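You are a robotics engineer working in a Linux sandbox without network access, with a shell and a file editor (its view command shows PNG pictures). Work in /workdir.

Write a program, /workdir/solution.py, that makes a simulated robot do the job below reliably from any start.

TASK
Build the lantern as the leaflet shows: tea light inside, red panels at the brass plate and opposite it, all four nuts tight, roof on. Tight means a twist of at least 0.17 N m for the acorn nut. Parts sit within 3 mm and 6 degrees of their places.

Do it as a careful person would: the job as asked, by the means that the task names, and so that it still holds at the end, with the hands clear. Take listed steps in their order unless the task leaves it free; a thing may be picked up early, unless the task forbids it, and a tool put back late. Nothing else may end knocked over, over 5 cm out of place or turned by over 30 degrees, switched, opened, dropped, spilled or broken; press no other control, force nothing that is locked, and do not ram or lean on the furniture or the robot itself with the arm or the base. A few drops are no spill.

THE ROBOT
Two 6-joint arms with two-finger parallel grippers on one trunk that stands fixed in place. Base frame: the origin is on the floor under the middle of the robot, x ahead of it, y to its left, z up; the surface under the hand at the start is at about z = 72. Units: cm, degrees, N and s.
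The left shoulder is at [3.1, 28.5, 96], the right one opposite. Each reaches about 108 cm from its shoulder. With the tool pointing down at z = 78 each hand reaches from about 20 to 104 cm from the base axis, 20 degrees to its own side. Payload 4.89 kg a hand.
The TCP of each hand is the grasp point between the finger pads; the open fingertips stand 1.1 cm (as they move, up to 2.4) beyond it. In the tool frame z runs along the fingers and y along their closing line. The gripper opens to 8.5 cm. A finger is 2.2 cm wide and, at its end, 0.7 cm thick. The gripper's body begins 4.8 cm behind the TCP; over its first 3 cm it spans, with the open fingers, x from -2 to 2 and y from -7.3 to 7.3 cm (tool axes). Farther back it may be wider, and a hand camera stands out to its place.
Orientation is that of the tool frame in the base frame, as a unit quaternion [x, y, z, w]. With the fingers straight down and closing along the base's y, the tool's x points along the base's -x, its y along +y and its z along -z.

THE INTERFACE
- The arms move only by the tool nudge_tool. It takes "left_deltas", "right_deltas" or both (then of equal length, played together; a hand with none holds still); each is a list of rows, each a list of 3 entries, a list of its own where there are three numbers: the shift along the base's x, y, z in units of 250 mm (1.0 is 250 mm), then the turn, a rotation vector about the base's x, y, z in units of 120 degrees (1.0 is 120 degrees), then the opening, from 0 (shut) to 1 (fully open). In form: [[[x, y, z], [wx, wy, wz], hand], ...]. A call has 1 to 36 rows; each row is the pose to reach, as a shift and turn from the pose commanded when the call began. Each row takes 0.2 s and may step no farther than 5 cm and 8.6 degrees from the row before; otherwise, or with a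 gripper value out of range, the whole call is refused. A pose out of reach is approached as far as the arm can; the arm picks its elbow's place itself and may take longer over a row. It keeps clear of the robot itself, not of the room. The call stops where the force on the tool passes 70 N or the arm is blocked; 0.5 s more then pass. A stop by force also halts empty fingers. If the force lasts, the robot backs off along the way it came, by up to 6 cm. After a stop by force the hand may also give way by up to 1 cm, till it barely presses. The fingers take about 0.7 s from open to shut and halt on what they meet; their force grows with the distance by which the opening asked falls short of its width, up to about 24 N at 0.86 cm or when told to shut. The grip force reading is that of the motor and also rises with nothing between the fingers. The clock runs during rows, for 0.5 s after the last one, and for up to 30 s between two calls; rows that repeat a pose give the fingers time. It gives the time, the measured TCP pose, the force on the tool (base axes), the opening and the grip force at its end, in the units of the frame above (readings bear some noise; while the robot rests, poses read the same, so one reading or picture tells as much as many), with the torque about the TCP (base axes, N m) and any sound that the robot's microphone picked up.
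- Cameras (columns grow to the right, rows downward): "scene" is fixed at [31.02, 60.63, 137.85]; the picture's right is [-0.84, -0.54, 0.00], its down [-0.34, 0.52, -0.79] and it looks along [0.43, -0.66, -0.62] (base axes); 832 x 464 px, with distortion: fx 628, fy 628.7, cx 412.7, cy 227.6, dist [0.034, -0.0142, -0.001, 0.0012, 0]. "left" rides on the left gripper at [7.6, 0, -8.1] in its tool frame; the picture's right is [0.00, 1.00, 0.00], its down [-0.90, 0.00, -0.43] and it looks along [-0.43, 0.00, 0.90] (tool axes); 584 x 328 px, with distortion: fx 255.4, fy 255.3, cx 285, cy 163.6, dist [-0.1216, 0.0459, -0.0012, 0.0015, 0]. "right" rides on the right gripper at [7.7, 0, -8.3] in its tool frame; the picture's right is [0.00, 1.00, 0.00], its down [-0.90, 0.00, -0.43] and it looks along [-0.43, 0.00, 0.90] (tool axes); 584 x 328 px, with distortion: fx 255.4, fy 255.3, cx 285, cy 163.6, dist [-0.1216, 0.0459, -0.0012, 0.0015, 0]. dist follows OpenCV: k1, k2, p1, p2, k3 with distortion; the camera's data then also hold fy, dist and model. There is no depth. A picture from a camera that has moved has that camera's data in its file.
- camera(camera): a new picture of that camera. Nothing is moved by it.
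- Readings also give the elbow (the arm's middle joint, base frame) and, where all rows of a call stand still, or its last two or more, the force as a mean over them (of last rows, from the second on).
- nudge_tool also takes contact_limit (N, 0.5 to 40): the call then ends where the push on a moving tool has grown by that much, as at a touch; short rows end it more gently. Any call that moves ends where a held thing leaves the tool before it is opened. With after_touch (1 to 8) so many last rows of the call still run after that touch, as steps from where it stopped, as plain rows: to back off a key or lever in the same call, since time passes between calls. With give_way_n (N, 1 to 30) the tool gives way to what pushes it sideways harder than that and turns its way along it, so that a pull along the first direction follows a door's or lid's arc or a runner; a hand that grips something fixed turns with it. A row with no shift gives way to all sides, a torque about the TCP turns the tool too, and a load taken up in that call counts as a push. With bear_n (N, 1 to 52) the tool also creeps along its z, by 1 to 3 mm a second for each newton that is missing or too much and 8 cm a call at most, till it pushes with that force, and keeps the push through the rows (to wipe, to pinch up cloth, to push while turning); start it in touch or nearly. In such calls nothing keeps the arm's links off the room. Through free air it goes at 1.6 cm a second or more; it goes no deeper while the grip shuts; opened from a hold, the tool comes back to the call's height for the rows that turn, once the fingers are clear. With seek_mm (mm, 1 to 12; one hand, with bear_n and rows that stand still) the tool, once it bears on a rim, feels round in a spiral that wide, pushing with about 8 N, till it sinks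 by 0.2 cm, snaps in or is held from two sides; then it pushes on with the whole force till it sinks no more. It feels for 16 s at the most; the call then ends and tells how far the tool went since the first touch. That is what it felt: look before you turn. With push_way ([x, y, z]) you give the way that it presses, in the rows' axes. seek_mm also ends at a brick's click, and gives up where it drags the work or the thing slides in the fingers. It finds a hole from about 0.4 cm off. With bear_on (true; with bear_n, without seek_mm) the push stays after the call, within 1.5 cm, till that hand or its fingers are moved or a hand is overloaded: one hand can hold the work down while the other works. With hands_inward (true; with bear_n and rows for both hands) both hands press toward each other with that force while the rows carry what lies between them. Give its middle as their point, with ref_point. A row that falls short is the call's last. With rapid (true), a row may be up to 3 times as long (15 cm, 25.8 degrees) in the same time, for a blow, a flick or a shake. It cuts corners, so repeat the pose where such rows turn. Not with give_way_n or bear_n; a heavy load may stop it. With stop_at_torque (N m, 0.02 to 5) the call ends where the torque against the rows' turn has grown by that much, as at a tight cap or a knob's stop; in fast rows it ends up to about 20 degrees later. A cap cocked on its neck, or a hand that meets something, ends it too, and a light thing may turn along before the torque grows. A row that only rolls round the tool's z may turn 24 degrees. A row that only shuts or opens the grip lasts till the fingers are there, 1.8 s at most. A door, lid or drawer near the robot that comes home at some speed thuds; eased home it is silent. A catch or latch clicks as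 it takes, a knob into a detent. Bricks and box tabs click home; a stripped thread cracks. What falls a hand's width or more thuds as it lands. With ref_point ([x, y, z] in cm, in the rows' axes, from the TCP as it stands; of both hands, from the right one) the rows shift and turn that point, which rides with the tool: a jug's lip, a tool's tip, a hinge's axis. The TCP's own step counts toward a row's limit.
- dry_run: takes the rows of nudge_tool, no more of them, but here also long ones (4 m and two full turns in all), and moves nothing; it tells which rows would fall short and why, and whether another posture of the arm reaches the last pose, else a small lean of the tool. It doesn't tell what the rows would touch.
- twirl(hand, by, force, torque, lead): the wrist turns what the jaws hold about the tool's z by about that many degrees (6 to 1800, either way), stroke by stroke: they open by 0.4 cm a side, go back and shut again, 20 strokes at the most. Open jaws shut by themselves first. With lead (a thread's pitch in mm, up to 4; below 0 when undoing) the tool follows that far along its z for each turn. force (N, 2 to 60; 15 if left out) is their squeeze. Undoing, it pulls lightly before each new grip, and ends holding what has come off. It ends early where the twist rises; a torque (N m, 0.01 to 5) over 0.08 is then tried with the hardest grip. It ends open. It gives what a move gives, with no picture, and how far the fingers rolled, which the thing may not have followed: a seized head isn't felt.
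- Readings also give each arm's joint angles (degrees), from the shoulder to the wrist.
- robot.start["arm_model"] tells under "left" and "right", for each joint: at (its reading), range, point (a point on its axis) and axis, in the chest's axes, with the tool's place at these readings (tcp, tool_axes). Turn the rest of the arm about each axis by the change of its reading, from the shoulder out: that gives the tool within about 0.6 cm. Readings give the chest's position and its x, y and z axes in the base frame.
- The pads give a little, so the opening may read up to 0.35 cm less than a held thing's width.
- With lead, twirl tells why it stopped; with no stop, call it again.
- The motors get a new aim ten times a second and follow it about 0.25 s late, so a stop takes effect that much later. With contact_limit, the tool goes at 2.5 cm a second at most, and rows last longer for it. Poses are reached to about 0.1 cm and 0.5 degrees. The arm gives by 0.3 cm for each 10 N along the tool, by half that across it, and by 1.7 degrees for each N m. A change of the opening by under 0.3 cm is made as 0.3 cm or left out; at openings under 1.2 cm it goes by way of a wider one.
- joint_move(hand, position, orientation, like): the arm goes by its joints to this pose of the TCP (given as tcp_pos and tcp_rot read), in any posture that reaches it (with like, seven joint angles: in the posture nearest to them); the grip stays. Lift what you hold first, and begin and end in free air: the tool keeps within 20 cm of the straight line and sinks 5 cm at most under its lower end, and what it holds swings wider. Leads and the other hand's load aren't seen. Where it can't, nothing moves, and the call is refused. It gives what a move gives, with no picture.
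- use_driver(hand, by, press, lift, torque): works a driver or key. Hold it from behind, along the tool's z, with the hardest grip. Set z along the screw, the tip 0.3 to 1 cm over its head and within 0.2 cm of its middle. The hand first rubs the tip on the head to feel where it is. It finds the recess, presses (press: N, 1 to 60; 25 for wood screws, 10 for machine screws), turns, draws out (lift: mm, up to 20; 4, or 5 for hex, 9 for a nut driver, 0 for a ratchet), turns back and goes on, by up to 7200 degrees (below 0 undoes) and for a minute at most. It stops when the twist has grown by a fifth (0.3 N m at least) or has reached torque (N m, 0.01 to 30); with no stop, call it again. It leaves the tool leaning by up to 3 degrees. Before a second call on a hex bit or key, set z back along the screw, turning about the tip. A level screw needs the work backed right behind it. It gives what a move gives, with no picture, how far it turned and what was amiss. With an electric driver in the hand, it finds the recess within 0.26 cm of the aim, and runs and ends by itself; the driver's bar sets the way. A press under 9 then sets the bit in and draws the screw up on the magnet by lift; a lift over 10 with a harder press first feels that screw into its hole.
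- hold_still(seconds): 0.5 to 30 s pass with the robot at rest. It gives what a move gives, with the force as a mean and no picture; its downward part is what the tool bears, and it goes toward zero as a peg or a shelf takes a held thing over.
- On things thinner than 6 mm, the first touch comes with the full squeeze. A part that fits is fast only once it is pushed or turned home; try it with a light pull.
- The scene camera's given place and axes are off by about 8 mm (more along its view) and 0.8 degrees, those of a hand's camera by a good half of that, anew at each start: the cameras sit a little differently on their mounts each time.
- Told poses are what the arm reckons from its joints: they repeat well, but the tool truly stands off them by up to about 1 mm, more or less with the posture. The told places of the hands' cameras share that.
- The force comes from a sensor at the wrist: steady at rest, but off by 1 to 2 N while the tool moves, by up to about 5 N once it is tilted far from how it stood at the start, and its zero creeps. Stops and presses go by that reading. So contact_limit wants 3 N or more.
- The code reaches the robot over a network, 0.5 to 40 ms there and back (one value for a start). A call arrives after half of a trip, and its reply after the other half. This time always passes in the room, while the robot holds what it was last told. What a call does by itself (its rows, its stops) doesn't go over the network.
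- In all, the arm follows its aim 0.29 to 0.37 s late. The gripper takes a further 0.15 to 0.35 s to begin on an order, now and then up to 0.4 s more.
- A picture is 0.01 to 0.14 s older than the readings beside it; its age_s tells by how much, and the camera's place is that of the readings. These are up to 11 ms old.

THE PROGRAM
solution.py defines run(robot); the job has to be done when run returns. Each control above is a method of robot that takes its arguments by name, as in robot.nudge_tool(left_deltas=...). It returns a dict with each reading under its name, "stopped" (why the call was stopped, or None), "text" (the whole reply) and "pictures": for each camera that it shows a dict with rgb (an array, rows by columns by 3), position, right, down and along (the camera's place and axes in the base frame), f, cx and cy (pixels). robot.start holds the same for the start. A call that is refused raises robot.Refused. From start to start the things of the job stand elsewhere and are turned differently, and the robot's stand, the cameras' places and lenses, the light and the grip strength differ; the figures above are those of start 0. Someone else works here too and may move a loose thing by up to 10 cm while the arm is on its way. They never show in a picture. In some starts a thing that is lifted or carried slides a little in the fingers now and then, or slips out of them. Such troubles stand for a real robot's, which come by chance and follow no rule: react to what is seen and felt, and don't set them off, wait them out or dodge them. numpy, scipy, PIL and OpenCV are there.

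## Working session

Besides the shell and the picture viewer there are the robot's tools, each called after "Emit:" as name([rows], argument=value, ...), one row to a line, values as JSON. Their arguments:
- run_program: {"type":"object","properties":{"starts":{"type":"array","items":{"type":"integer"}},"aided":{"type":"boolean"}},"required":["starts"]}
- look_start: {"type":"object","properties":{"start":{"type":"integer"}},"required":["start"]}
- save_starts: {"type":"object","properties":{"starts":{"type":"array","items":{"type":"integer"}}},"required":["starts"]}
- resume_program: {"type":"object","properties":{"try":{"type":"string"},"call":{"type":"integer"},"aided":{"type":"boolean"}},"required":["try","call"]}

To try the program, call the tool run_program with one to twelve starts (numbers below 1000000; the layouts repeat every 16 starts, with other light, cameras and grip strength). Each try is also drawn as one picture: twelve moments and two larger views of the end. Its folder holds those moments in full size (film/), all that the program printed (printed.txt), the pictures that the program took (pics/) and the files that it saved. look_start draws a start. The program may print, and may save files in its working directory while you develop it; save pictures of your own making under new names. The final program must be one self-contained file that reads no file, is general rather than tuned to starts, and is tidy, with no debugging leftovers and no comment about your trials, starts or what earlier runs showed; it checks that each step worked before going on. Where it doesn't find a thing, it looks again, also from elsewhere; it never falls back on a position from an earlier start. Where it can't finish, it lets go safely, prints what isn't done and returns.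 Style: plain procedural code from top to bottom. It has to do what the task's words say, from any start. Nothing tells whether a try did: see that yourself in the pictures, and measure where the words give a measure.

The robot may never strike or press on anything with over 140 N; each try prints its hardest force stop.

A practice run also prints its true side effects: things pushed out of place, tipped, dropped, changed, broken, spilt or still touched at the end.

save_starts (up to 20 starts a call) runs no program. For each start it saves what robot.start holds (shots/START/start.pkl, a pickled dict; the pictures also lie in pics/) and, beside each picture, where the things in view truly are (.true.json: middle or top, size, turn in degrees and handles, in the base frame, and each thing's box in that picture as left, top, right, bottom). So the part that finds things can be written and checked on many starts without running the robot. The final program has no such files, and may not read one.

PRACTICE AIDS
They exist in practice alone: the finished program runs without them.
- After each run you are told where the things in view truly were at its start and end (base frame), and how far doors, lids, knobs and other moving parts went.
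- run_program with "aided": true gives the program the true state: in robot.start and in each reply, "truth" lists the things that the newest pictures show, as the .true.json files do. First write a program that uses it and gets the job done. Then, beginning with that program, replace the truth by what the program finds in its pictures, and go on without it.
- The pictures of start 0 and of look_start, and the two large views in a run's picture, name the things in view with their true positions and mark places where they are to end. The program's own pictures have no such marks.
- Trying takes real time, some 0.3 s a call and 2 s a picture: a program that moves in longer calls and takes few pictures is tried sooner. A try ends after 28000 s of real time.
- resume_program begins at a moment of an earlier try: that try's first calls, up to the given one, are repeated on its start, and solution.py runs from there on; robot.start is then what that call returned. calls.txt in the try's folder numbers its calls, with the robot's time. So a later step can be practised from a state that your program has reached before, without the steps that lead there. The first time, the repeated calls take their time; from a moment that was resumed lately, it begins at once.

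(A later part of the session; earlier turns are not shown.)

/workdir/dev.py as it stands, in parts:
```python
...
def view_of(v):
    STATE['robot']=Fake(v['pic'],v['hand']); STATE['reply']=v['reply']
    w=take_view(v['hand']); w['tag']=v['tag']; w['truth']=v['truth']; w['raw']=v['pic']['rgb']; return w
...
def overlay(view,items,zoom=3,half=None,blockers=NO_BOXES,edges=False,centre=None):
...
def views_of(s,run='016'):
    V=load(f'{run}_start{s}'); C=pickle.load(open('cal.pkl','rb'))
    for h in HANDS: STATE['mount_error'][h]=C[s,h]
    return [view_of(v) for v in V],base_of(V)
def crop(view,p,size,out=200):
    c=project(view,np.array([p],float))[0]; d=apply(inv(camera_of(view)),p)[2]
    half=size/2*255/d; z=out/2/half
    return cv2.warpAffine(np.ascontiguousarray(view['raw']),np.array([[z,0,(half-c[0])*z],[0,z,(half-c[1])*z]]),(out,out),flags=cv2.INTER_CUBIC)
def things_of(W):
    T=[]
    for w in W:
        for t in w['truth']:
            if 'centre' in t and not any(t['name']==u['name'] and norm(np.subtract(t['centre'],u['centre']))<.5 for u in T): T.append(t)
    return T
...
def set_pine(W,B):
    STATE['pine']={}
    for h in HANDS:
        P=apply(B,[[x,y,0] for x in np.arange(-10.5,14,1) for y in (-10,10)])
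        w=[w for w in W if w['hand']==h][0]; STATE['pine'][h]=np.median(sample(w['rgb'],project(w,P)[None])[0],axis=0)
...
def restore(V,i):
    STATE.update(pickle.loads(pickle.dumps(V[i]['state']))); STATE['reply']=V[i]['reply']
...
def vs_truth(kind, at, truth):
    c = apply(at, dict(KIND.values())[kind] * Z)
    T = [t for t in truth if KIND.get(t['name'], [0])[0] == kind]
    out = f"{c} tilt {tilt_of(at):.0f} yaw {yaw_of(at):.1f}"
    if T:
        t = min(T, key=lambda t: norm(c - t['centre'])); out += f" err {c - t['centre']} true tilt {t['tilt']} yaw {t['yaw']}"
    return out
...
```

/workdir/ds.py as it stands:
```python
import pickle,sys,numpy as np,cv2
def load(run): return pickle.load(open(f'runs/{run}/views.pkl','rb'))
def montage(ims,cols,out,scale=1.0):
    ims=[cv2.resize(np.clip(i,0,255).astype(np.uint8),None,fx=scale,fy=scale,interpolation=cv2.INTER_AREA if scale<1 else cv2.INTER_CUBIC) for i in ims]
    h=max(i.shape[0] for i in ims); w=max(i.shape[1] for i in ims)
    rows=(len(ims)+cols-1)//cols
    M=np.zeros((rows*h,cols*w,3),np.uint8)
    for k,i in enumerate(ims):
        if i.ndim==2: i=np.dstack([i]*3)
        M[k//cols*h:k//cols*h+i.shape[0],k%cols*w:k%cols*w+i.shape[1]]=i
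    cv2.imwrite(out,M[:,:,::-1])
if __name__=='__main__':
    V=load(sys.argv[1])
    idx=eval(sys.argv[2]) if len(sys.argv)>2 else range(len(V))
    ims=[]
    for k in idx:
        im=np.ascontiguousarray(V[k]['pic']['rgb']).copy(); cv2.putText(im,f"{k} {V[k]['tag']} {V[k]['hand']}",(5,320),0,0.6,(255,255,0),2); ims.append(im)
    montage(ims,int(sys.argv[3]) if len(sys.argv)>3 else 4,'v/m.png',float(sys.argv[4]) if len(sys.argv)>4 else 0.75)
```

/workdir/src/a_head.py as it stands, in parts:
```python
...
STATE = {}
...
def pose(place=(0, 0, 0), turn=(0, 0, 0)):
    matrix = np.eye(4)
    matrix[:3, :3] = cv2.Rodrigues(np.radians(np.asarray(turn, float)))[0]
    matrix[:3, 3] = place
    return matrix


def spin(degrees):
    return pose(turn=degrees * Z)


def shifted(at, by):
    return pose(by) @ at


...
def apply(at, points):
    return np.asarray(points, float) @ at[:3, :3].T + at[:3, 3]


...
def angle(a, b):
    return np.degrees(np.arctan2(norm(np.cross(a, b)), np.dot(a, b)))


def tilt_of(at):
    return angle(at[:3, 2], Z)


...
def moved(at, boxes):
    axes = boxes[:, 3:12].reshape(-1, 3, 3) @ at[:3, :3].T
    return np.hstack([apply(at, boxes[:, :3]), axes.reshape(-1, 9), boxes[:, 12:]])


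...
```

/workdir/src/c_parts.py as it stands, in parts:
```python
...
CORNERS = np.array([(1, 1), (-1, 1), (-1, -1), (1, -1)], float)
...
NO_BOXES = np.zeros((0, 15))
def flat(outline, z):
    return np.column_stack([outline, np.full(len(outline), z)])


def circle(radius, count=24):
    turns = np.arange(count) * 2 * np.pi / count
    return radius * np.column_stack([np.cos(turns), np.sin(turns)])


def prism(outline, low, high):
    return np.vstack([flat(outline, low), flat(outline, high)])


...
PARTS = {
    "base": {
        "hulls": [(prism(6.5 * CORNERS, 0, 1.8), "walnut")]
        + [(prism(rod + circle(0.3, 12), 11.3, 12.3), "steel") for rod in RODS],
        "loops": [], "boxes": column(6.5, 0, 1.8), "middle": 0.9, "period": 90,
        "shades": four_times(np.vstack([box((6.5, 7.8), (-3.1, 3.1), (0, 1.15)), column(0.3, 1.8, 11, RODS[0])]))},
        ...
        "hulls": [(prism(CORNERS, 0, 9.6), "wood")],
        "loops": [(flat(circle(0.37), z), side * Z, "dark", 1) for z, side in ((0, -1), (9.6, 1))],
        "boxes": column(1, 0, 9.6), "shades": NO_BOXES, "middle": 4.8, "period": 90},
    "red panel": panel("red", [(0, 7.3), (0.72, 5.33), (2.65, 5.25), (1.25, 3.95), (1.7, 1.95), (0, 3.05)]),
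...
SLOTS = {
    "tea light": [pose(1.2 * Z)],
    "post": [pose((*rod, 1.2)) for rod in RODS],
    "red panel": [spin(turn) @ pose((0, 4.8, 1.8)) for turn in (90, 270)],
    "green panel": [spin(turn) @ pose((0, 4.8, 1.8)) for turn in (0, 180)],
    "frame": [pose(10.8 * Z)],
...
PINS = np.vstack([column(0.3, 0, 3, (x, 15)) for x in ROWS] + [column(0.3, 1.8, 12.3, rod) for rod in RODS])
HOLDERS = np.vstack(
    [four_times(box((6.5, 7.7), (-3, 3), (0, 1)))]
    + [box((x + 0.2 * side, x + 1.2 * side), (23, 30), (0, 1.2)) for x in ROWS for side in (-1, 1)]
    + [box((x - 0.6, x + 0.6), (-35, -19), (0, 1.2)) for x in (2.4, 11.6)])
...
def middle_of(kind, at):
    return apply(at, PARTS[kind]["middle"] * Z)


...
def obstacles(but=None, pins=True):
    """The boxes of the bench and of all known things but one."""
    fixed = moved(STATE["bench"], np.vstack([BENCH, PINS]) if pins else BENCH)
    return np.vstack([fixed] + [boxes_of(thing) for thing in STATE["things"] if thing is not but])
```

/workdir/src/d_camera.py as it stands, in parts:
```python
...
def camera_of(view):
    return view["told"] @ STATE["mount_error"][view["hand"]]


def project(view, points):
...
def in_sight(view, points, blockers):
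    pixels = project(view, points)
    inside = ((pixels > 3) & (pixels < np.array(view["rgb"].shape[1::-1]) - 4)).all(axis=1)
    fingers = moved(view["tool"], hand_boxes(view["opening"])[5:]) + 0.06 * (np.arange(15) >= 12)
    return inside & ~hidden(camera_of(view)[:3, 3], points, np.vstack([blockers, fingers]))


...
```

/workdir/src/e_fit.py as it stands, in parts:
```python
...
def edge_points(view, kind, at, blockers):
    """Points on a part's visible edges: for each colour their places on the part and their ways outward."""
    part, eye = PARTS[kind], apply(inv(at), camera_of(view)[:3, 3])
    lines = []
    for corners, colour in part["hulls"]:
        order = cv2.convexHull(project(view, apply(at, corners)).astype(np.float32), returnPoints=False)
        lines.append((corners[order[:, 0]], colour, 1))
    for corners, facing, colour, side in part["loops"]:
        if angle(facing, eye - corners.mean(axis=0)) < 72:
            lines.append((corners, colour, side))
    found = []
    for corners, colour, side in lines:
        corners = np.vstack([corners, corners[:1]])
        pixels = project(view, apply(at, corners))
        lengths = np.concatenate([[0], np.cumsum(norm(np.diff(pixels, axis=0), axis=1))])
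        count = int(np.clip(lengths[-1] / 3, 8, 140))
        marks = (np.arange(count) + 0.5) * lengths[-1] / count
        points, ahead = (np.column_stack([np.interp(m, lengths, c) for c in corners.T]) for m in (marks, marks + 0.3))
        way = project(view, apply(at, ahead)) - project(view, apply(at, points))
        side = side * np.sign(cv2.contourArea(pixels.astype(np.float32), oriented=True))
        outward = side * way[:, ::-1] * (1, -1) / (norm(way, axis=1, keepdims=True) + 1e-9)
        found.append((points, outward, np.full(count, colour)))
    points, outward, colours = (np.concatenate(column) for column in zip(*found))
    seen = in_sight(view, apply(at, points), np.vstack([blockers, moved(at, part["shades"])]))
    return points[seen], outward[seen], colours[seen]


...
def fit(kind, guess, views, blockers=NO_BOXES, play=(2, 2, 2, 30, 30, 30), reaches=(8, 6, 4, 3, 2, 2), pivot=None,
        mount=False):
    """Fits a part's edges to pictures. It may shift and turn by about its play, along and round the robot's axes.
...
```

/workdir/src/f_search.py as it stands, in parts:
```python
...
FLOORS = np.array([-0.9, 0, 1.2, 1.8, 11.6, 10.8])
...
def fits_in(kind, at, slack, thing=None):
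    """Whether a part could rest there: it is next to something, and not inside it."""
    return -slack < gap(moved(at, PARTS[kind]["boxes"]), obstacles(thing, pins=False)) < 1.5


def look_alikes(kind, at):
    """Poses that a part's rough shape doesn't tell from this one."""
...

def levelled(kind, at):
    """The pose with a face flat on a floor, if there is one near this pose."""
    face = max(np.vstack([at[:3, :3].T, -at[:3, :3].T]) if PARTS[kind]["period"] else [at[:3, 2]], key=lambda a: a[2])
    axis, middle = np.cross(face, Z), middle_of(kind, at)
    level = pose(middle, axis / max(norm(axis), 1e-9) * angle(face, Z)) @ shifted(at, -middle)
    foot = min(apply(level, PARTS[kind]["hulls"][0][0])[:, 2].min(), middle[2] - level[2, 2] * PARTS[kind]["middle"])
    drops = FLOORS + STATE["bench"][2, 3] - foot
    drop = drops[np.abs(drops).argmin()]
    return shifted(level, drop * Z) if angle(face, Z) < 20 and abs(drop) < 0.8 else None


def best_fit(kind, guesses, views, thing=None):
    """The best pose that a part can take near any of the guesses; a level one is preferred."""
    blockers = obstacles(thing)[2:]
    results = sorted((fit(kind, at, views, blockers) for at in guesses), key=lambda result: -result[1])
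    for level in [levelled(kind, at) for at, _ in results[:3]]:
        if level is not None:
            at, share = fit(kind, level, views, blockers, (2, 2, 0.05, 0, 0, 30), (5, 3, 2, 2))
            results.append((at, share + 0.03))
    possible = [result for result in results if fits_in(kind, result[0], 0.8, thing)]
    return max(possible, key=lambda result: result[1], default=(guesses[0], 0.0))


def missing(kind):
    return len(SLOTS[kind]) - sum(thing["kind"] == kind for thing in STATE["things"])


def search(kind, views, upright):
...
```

View /workdir/v/m.png

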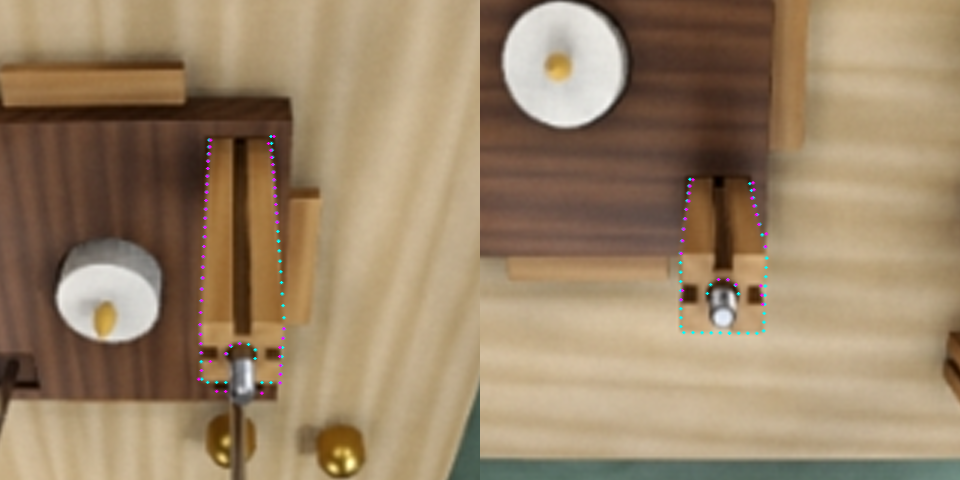

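```bash
cd /workdir && python3 - <<'E'
import re
p='src/c_parts.py'; s=open(p).read()
s=s.replace('''        "loops": [(flat(circle(0.37), z), side * Z, "dark", 1) for z, side in ((0, -1), (9.6, 1))],
''','''        "loops": [(flat(outline, z), side * Z, "dark", 1) for z, side in ((0, -1), (9.6, 1))
                  for outline in [circle(0.37)] + [0.2 * CORNERS + 0.8 * way for way in circle(1, 4)]]
        + [(apply(spin(turn), np.insert(CORNERS * (0.2, 4.8) + (0, 4.8), 0, 1, axis=1)), apply(spin(turn), X), "dark", 1)
           for turn in (0, 90, 180, 270)],
''')
open(p,'w').write(s)
E
cat > t8.py <<'E'
exec(open('dev.py').read())
ims=[]
for run in ('017_start2','017_start4'):
  V=load(run)
  for i in range(len(V)-1):
    if V[i]['tag']=='inspect' and V[i+1]['tag']=='inspect' and i<63 and i>34 and (V[i-1]['tag']!='inspect' or (V[i-2]['tag']=='inspect' and V[i-3]['tag']!='inspect')):
        restore(V,i); W=[view_of(V[j]) for j in (i,i+1)]
        c=[t for t in STATE['things'] if t['kind']=='post' and t['slot'] is None]
        if not c: continue
        th=min(c,key=lambda t:sum(norm(project(w,middle_of('post',t['at'])[None])[0]-(285,120)) for w in W)); bl=obstacles(th)[2:]
        at,q=fit('post',th['at'],W,bl); print(i,f'{q:.2f}',vs_truth('post',at,W[0]['truth']))
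        ims+=[overlay(w,[('post',at)],2.2,70,bl,True) for w in W]
montage(ims[:10],5,'v/m.png')
E
python3 t8.py
```

```text
35 0.63 [63.99  6.72 77.72] tilt 0 yaw -0.3 err [-0.01 -0.08  0.02] true tilt 0 yaw -90.0
39 0.61 [75.75 -3.41 78.96] tilt 0 yaw -1.2 err [-0.05 -0.01  0.06] true tilt 0 yaw -91.0
43 0.58 [75.78 -3.51 78.96] tilt 0 yaw 0.1 err [-0.02 -0.01  0.06] true tilt 0 yaw -89.0
45 0.63 [69.98  6.74 77.76] tilt 0 yaw 90.2 err [-0.02 -0.06  0.06] true tilt 0 yaw -90.0
49 0.62 [66.25 -3.44 78.94] tilt 0 yaw -1.2 err [ 0.05 -0.04  0.04] true tilt 0 yaw -91.0
51 0.65 [75.99  6.73 77.74] tilt 0 yaw 0.4 err [-0.01 -0.07  0.04] true tilt 0 yaw -90.0
55 0.70 [ 66.21 -13.08  78.91] tilt 1 yaw -1.0 err [ 0.01 -0.08  0.01] true tilt 0 yaw -91.0
57 0.67 [82.    6.66 77.75] tilt 0 yaw -3.1 err [ 0.   -0.14  0.05] true tilt 0 yaw -90.0
61 0.71 [ 75.82 -13.14  78.92] tilt 0 yaw -0.8 err [ 0.02 -0.04  0.02] true tilt 0 yaw -90.0
35 0.65 [64.06 16.83 77.74] tilt 0 yaw 0.2 err [0.06 0.03 0.04] true tilt 0 yaw -90.0
39 0.63 [75.88  6.63 78.94] tilt 0 yaw 1.7 err [0.08 0.13 0.04] true tilt 0 yaw -89.0
41 0.58 [70.03 16.8  77.69] tilt 0 yaw -2.4 err [ 0.03 -0.   -0.01] true tilt 0 yaw -90.0
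45 0.67 [66.23  6.68 78.93] tilt 0 yaw 1.0 err [0.03 0.08 0.03] true tilt 0 yaw -90.0
47 0.61 [76.04 16.85 77.76] tilt 0 yaw 0.4 err [0.04 0.05 0.06] true tilt 0 yaw -90.0
51 0.72 [66.29 -2.92 78.93] tilt 0 yaw 0.4 err [0.09 0.08 0.03] true tilt 0 yaw -90.0
53 0.62 [82.06 16.84 77.77] tilt 0 yaw 0.4 err [0.06 0.04 0.07] true tilt 0 yaw -90.0
57 0.72 [75.88 -2.95 78.94] tilt 0 yaw 1.4 err [0.08 0.05 0.04] true tilt 0 yaw -89.0
```

View /workdir/v/m.png

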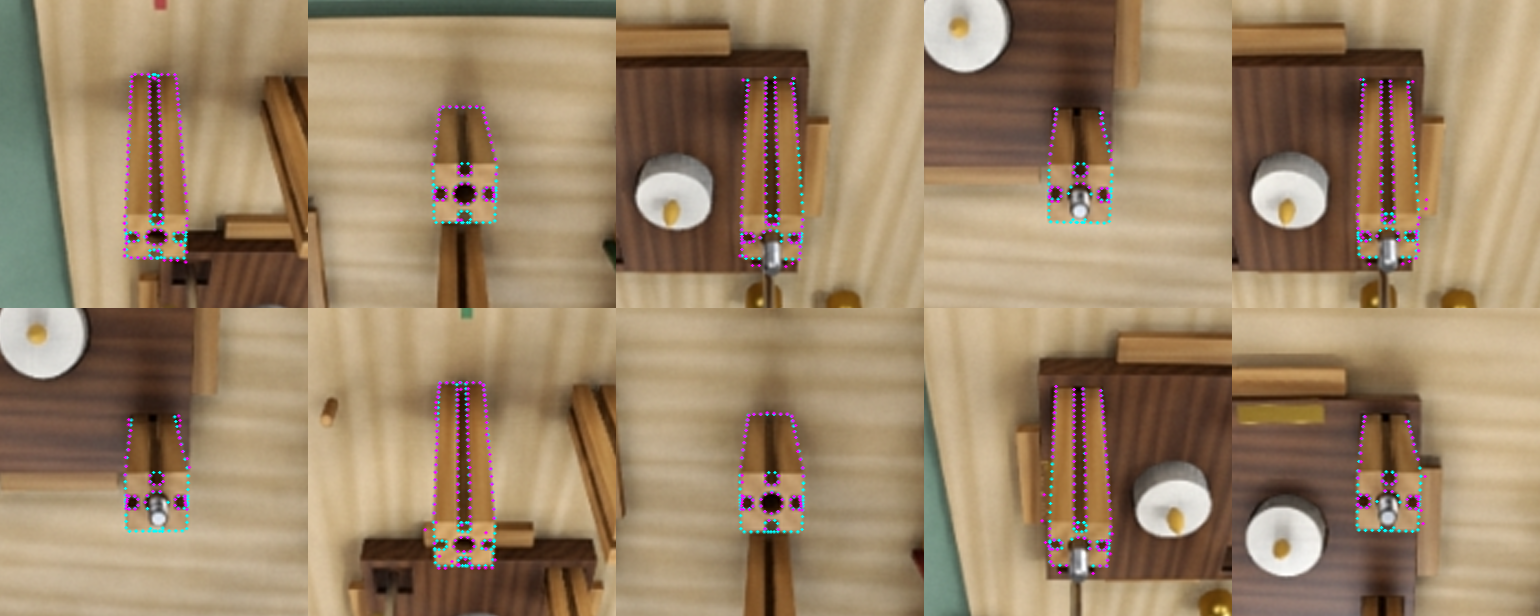

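```bash
cd /workdir && cat > t9.py <<'E'
exec(open('dev.py').read())
V=load('017_start2'); ims=[]
for i,p in ((36,(64,6.8,82.5)),(46,(70,6.8,82.5)),(57,(82,6.8,82.5)),(58,(82,6.8,82.5)),(63,(75.8,-3.5,83.7)),(109,(75.8,-3.5,83.7)),(109,(66.2,-3.5,83.7)),(109,(66.2,-13.1,83.7))):
    restore(V,i); ims.append(crop(view_of(V[i]),p,4.5,300))
montage(ims,4,'v/m.png')
E
python3 t9.py
```

```text
(no output)
```

View /workdir/v/m.png

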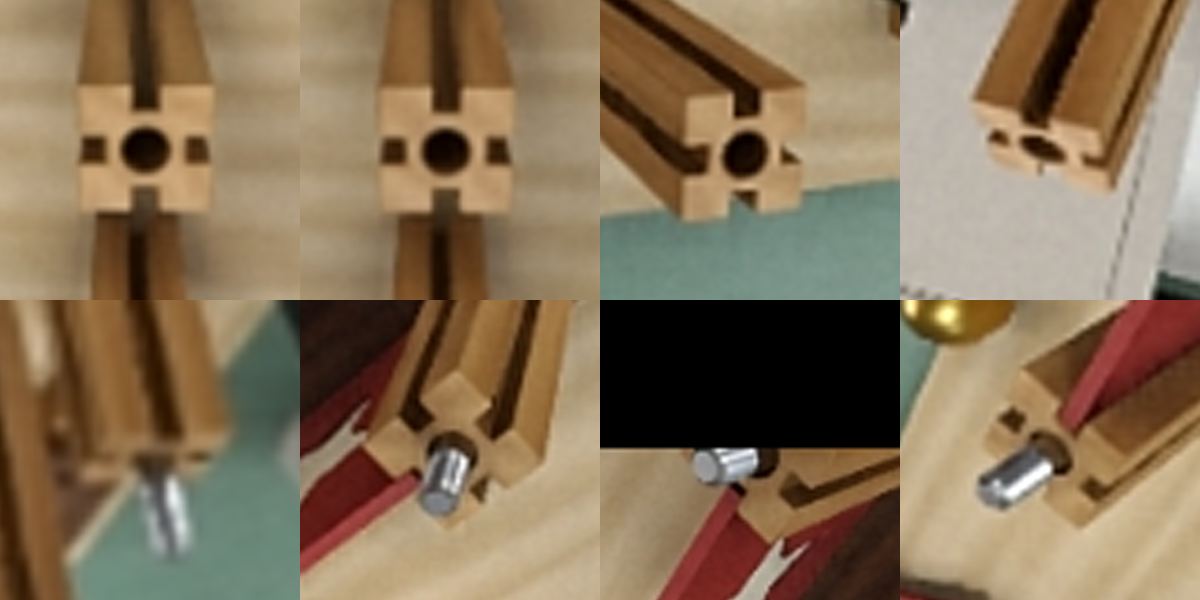

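```bash
cd /workdir && python3 - <<'E'
p='src/e_fit.py'; s=open(p).read()
s=s.replace('''        count = int(np.clip(lengths[-1] / 3, 8, 140))
''','''        count = int(min(lengths[-1] / 3, 140)) if lengths[-1] > 15 else 0
''')
open(p,'w').write(s)
p='src/f_search.py'; s=open(p).read()
old=s[s.index('def levelled'):s.index('def missing')]
new='''def levelled(kind, at):
    """The poses near this one that have a face flat on a floor."""
    face = max(np.vstack([at[:3, :3].T, -at[:3, :3].T]) if PARTS[kind]["period"] else [at[:3, 2]], key=lambda a: a[2])
    axis, middle = np.cross(face, Z), middle_of(kind, at)
    level = pose(middle, axis / max(norm(axis), 1e-9) * angle(face, Z)) @ shifted(at, -middle)
    foot = min(apply(level, PARTS[kind]["hulls"][0][0])[:, 2].min(), middle[2] - level[2, 2] * PARTS[kind]["middle"])
    return [shifted(level, drop * Z) for drop in FLOORS + STATE["bench"][2, 3] - foot
            if angle(face, Z) < 20 and abs(drop) < 1.1]


def best_fit(kind, guesses, views, thing=None):
    """The best pose that a part can take near any of the guesses; one that is level or in its place is preferred."""
    blockers = obstacles(thing)[2:]
    results = sorted((fit(kind, at, views, blockers) for at in guesses), key=lambda result: -result[1])
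    for level in [level for at, _ in results[:2] for level in levelled(kind, at)]:
        at, share = fit(kind, level, views, blockers, (2, 2, 0.03, 0, 0, 30), (5, 3, 2, 2))
        results.append((at, share + 0.03))
    for slot in SLOTS[kind] if "base" in STATE else ():
        seat = STATE["base"] @ slot
        if norm(middle_of(kind, seat) - middle_of(kind, results[0][0])) < 1.3:
            at, share = fit(kind, seat, views, blockers, (0.1, 0.1, 0.3 if kind == "nut" else 0.03, 1, 1, 2), (3, 2, 2))
            results.append((at, share + 0.05))
    possible = [result for result in results if fits_in(kind, result[0], 0.8, thing)]
    return max(possible, key=lambda result: result[1], default=(guesses[0], 0.0))


'''
s=s.replace(old,new)
open(p,'w').write(s)
E
cat > t10.py <<'E'
exec(open('dev.py').read())
import collections
for s in (0,8,13):
    W,B=views_of(s); print(s,collections.Counter(w['tag'] for w in W))
    print([ (t['centre'],t['tilt'],t['yaw']) for t in things_of(W) if 'nut' in t['name']])
E
python3 t10.py
```

```text
0 Counter({'cal': 14, 'acorn nut': 8, 'over': 4, 'grooved post': 4, 'first': 2, 'electric tea light': 2, 'top frame': 2, 'lantern roof': 2, 'tree panel': 2, 'star panel': 2})
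[([60.3, -13.3, 73.2], 90, 13.0), ([78.5, -15.2, 74.1], 0, 58.0), ([82.0, -9.4, 74.1], 0, -36.0), ([94.2, -8.5, 73.1], 123, 103.0)]
8 Counter({'cal': 14, 'acorn nut': 8, 'over': 4, 'grooved post': 4, 'first': 2, 'electric tea light': 2, 'top frame': 2, 'lantern roof': 2, 'tree panel': 2, 'star panel': 2})
[([74.0, -0.7, 74.1], 0, -90.0), ([78.8, 1.2, 74.1], 0, -70.0), ([82.5, -4.7, 74.1], 0, 88.0), ([99.3, -4.5, 73.1], 123, 60.0)]
13 Counter({'cal': 14, 'acorn nut': 8, 'over': 4, 'grooved post': 4, 'first': 2, 'electric tea light': 2, 'top frame': 2, 'lantern roof': 2, 'tree panel': 2, 'star panel': 2})
[([64.9, -2.0, 74.1], 0, -122.0), ([73.1, -5.9, 74.1], 0, 102.0), ([76.0, -0.7, 74.1], 0, -90.0), ([89.0, -5.3, 73.2], 90, 101.0)]
```

```bash
cd /workdir && cat > t10.py <<'E'
exec(open('dev.py').read())
ims=[]
for s in (0,8,13,4,12,7):
    W,B=views_of(s); set_pine(W,B); STATE.update(bench=B@spin(-.15),things=[])
    N=[w for w in W if w['tag']=='acorn nut']; T=[t for t in things_of(W) if 'nut' in t['name']]
    for k in range(0,8,2):
        vs=N[k:k+2]; t=min(T,key=lambda t:sum(norm(project(w,np.array([t['centre']]))[0]-(285,120)) for w in vs))
        th={'kind':'nut','at':pose(np.array(t['centre'])+(0.15,-.1,-1.2)),'slot':None}; STATE['things']=[th]
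        t0=time.time(); bl=obstacles(th)[2:]
        R=sorted((fit('nut',g,vs,bl) for g in look_alikes('nut',th['at'])),key=lambda r:-r[1])
        at,q=best_fit('nut',look_alikes('nut',th['at']),vs,th)
        rival=next((r for r in R if angle(r[0][:3,2],at[:3,2])>25),R[-1])
        print(s,t['tilt'],f'q {q:.2f} tilt {tilt_of(at):.0f} head {np.degrees(np.arctan2(at[1,2],at[0,2])):.0f}',middle_of('nut',at)-t['centre'],f'rival {rival[1]:.2f} tilt {tilt_of(rival[0]):.0f}',f'{time.time()-t0:.1f}s',[round(angle(camera_of(w)[:3,3]-t['centre'],Z)) for w in vs])
        if t['tilt'] or k==2: ims+=[overlay(w,[('nut',at)],4,30,bl,True) for w in vs]
montage(ims[:18],6,'v/m.png')
E
python3 t10.py
```

```text
0 90 q 0.82 tilt 86 head 105 [ 0.01 -0.04  0.07] rival 0.75 tilt 54 0.6s [15, 15]
0 0 q 0.88 tilt 0 head 170 [ 0.   -0.09  0.  ] rival 0.75 tilt 86 0.6s [15, 15]
0 0 q 0.88 tilt 0 head 126 [ 0.02 -0.08  0.  ] rival 0.76 tilt 28 0.6s [15, 15]
0 123 q 0.73 tilt 121 head 6 [ 0.02 -0.01  0.1 ] rival 0.69 tilt 34 0.6s [23, 24]
8 0 q 0.88 tilt 0 head 117 [-0.01 -0.08 -0.  ] rival 0.78 tilt 39 0.6s [16, 16]
8 0 q 0.83 tilt 0 head 102 [ 0.04 -0.06 -0.  ] rival 0.76 tilt 28 0.6s [16, 16]
8 0 q 0.88 tilt 0 head 174 [ 0.03 -0.09 -0.  ] rival 0.77 tilt 87 0.6s [16, 16]
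8 123 q 0.70 tilt 131 head -8 [-0.05 -0.1  -0.08] rival 0.63 tilt 89 0.6s [33, 33]
13 0 q 0.85 tilt 0 head 175 [0.09 0.02 0.  ] rival 0.75 tilt 30 0.6s [16, 15]
13 0 q 0.87 tilt 0 head 34 [0.07 0.01 0.  ] rival 0.78 tilt 85 0.7s [15, 15]
13 0 q 0.86 tilt 0 head 82 [ 0.05 -0.01  0.  ] rival 0.77 tilt 85 0.6s [16, 15]
13 90 q 0.81 tilt 69 head 8 [0.08 0.01 0.06] rival 0.76 tilt 86 0.6s [24, 23]
4 0 q 0.89 tilt 0 head 167 [-0.04  0.03 -0.  ] rival 0.79 tilt 92 0.6s [16, 16]
4 0 q 0.85 tilt 0 head 172 [-0.04  0.02 -0.  ] rival 0.74 tilt 26 0.6s [16, 16]
4 0 q 0.86 tilt 0 head 125 [-0.04  0.02 -0.  ] rival 0.76 tilt 29 0.6s [16, 16]
4 0 q 0.88 tilt 0 head 130 [-0.03  0.01 -0.  ] rival 0.79 tilt 85 0.6s [16, 16]
12 0 q 0.88 tilt 0 head 140 [ 0.02 -0.06 -0.  ] rival 0.78 tilt 88 0.6s [16, 16]
12 0 q 0.89 tilt 0 head 110 [ 0.02 -0.06 -0.  ] rival 0.80 tilt 86 0.6s [16, 16]
12 0 q 0.89 tilt 0 head 112 [ 0.01 -0.07 -0.  ] rival 0.78 tilt 37 0.6s [24, 24]
12 0 q 0.85 tilt 0 head 171 [-0.09 -0.09 -0.  ] rival 0.80 tilt 127 0.6s [33, 33]
7 0 q 0.89 tilt 0 head 130 [0.04 0.06 0.  ] rival 0.78 tilt 30 0.6s [16, 16]
7 0 q 0.89 tilt 0 head 90 [ 0.04 -0.01  0.  ] rival 0.77 tilt 93 0.6s [16, 16]
7 0 q 0.88 tilt 0 head 176 [ 0.04  0.   -0.  ] rival 0.78 tilt 86 0.6s [16, 16]
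7 0 q 0.84 tilt 0 head -107 [-0.02  0.01 -0.  ] rival 0.77 tilt 130 0.6s [33, 34]
```

View /workdir/v/m.png

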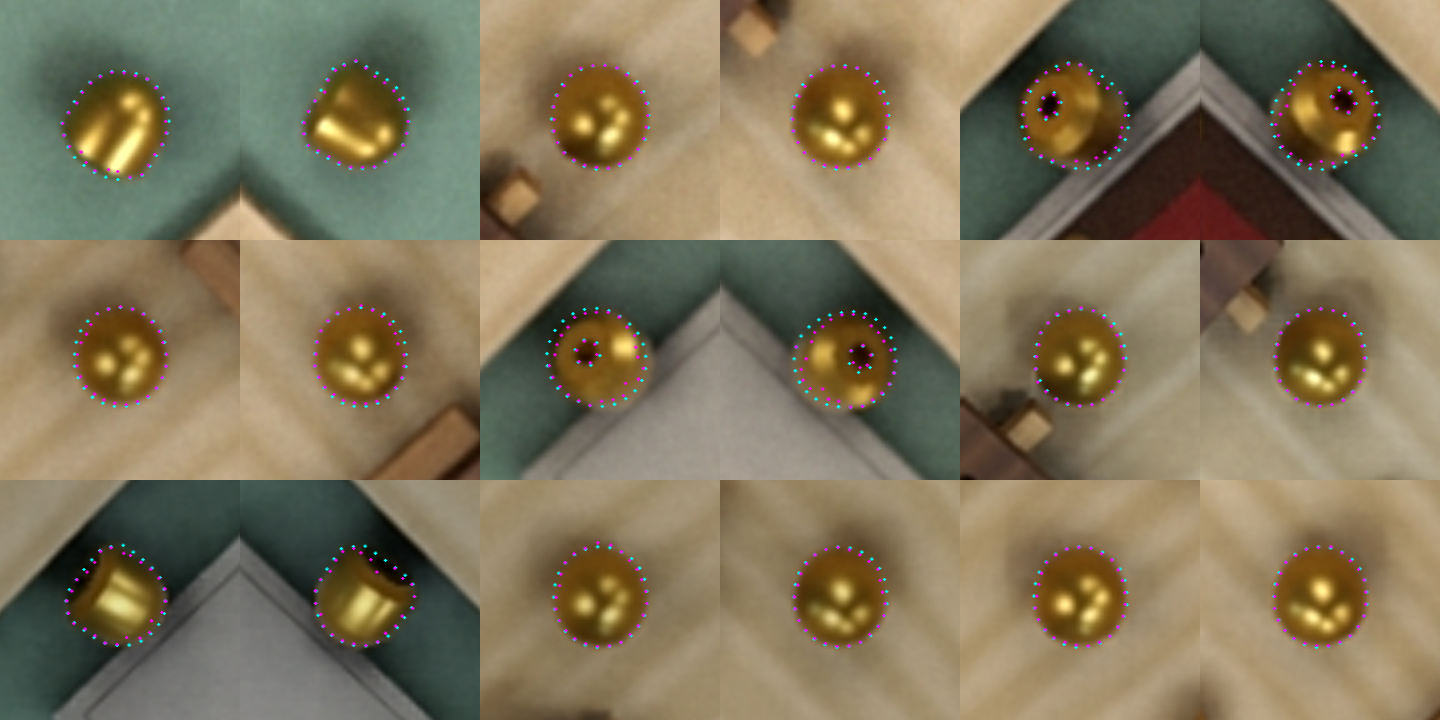

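```bash
cd /workdir && python3 ds.py 017_start4 79,90,91,102,103,83 3 1
```

```text
(no output)
```

View /workdir/v/m.png

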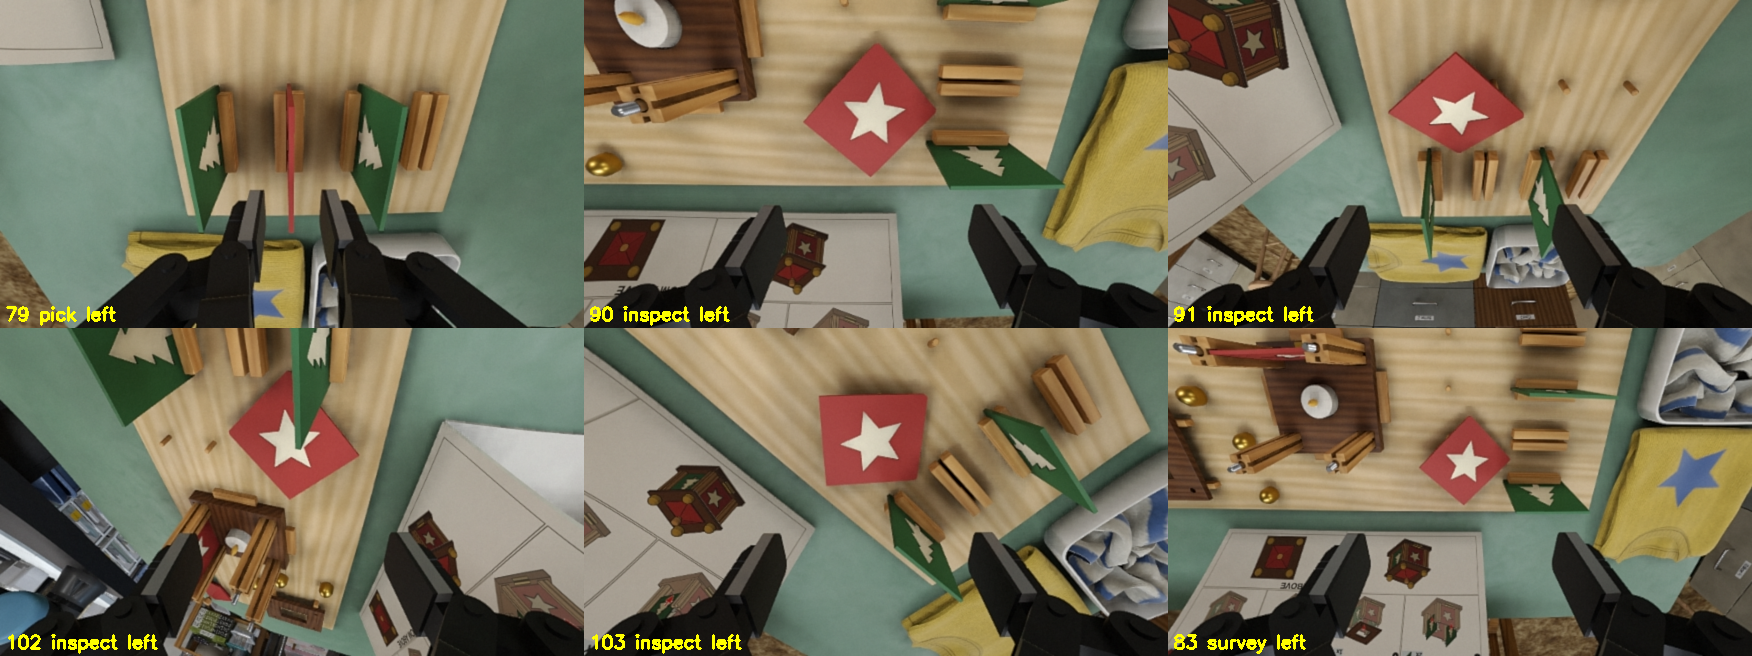

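```bash
cd /workdir && cat > t9.py <<'E'
exec(open('dev.py').read())
V=load('017_start2'); ims=[]
def wire(im,w,boxes,c,half,z):
    for row in boxes:
        P=row[:3]+prism(CORNERS,-1,1)*row[12:]@row[3:12].reshape(3,3); px=(project(w,P)-c+half)*z
        for a,b in [(k,(k+1)%4) for k in range(4)]+[(4+k,4+(k+1)%4) for k in range(4)]+[(k,k+4) for k in range(4)]:
            cv2.line(im,tuple((px[a]*8).astype(int)),tuple((px[b]*8).astype(int)),(0,255,255),1,cv2.LINE_AA,3)
def show(i,p,size,boxes):
    restore(V,i); w=view_of(V[i]); p=apply(STATE['bench'],p); im=crop(w,p,size,380).copy()
    c=project(w,p[None])[0]; half=size/2*255/apply(inv(camera_of(w)),p)[2]
    wire(im,w,moved(STATE['bench'],boxes),c,half,190/half); ims.append(im)
for i in (99,100,64,110): show(i,(-1,15,1),8,PINS[:4])
for i in range(19,29):
    restore(V,i); w=view_of(V[i])
    if in_sight(w,apply(STATE['bench'],[(0,-19,0),(14,-35,0),(0,-35,0)]),NO_BOXES).all(): show(i,(7,-27,1),24,HOLDERS[-2:])
montage(ims[:8],4,'v/m.png')
E
python3 t9.py
```

```text
(no output)
```

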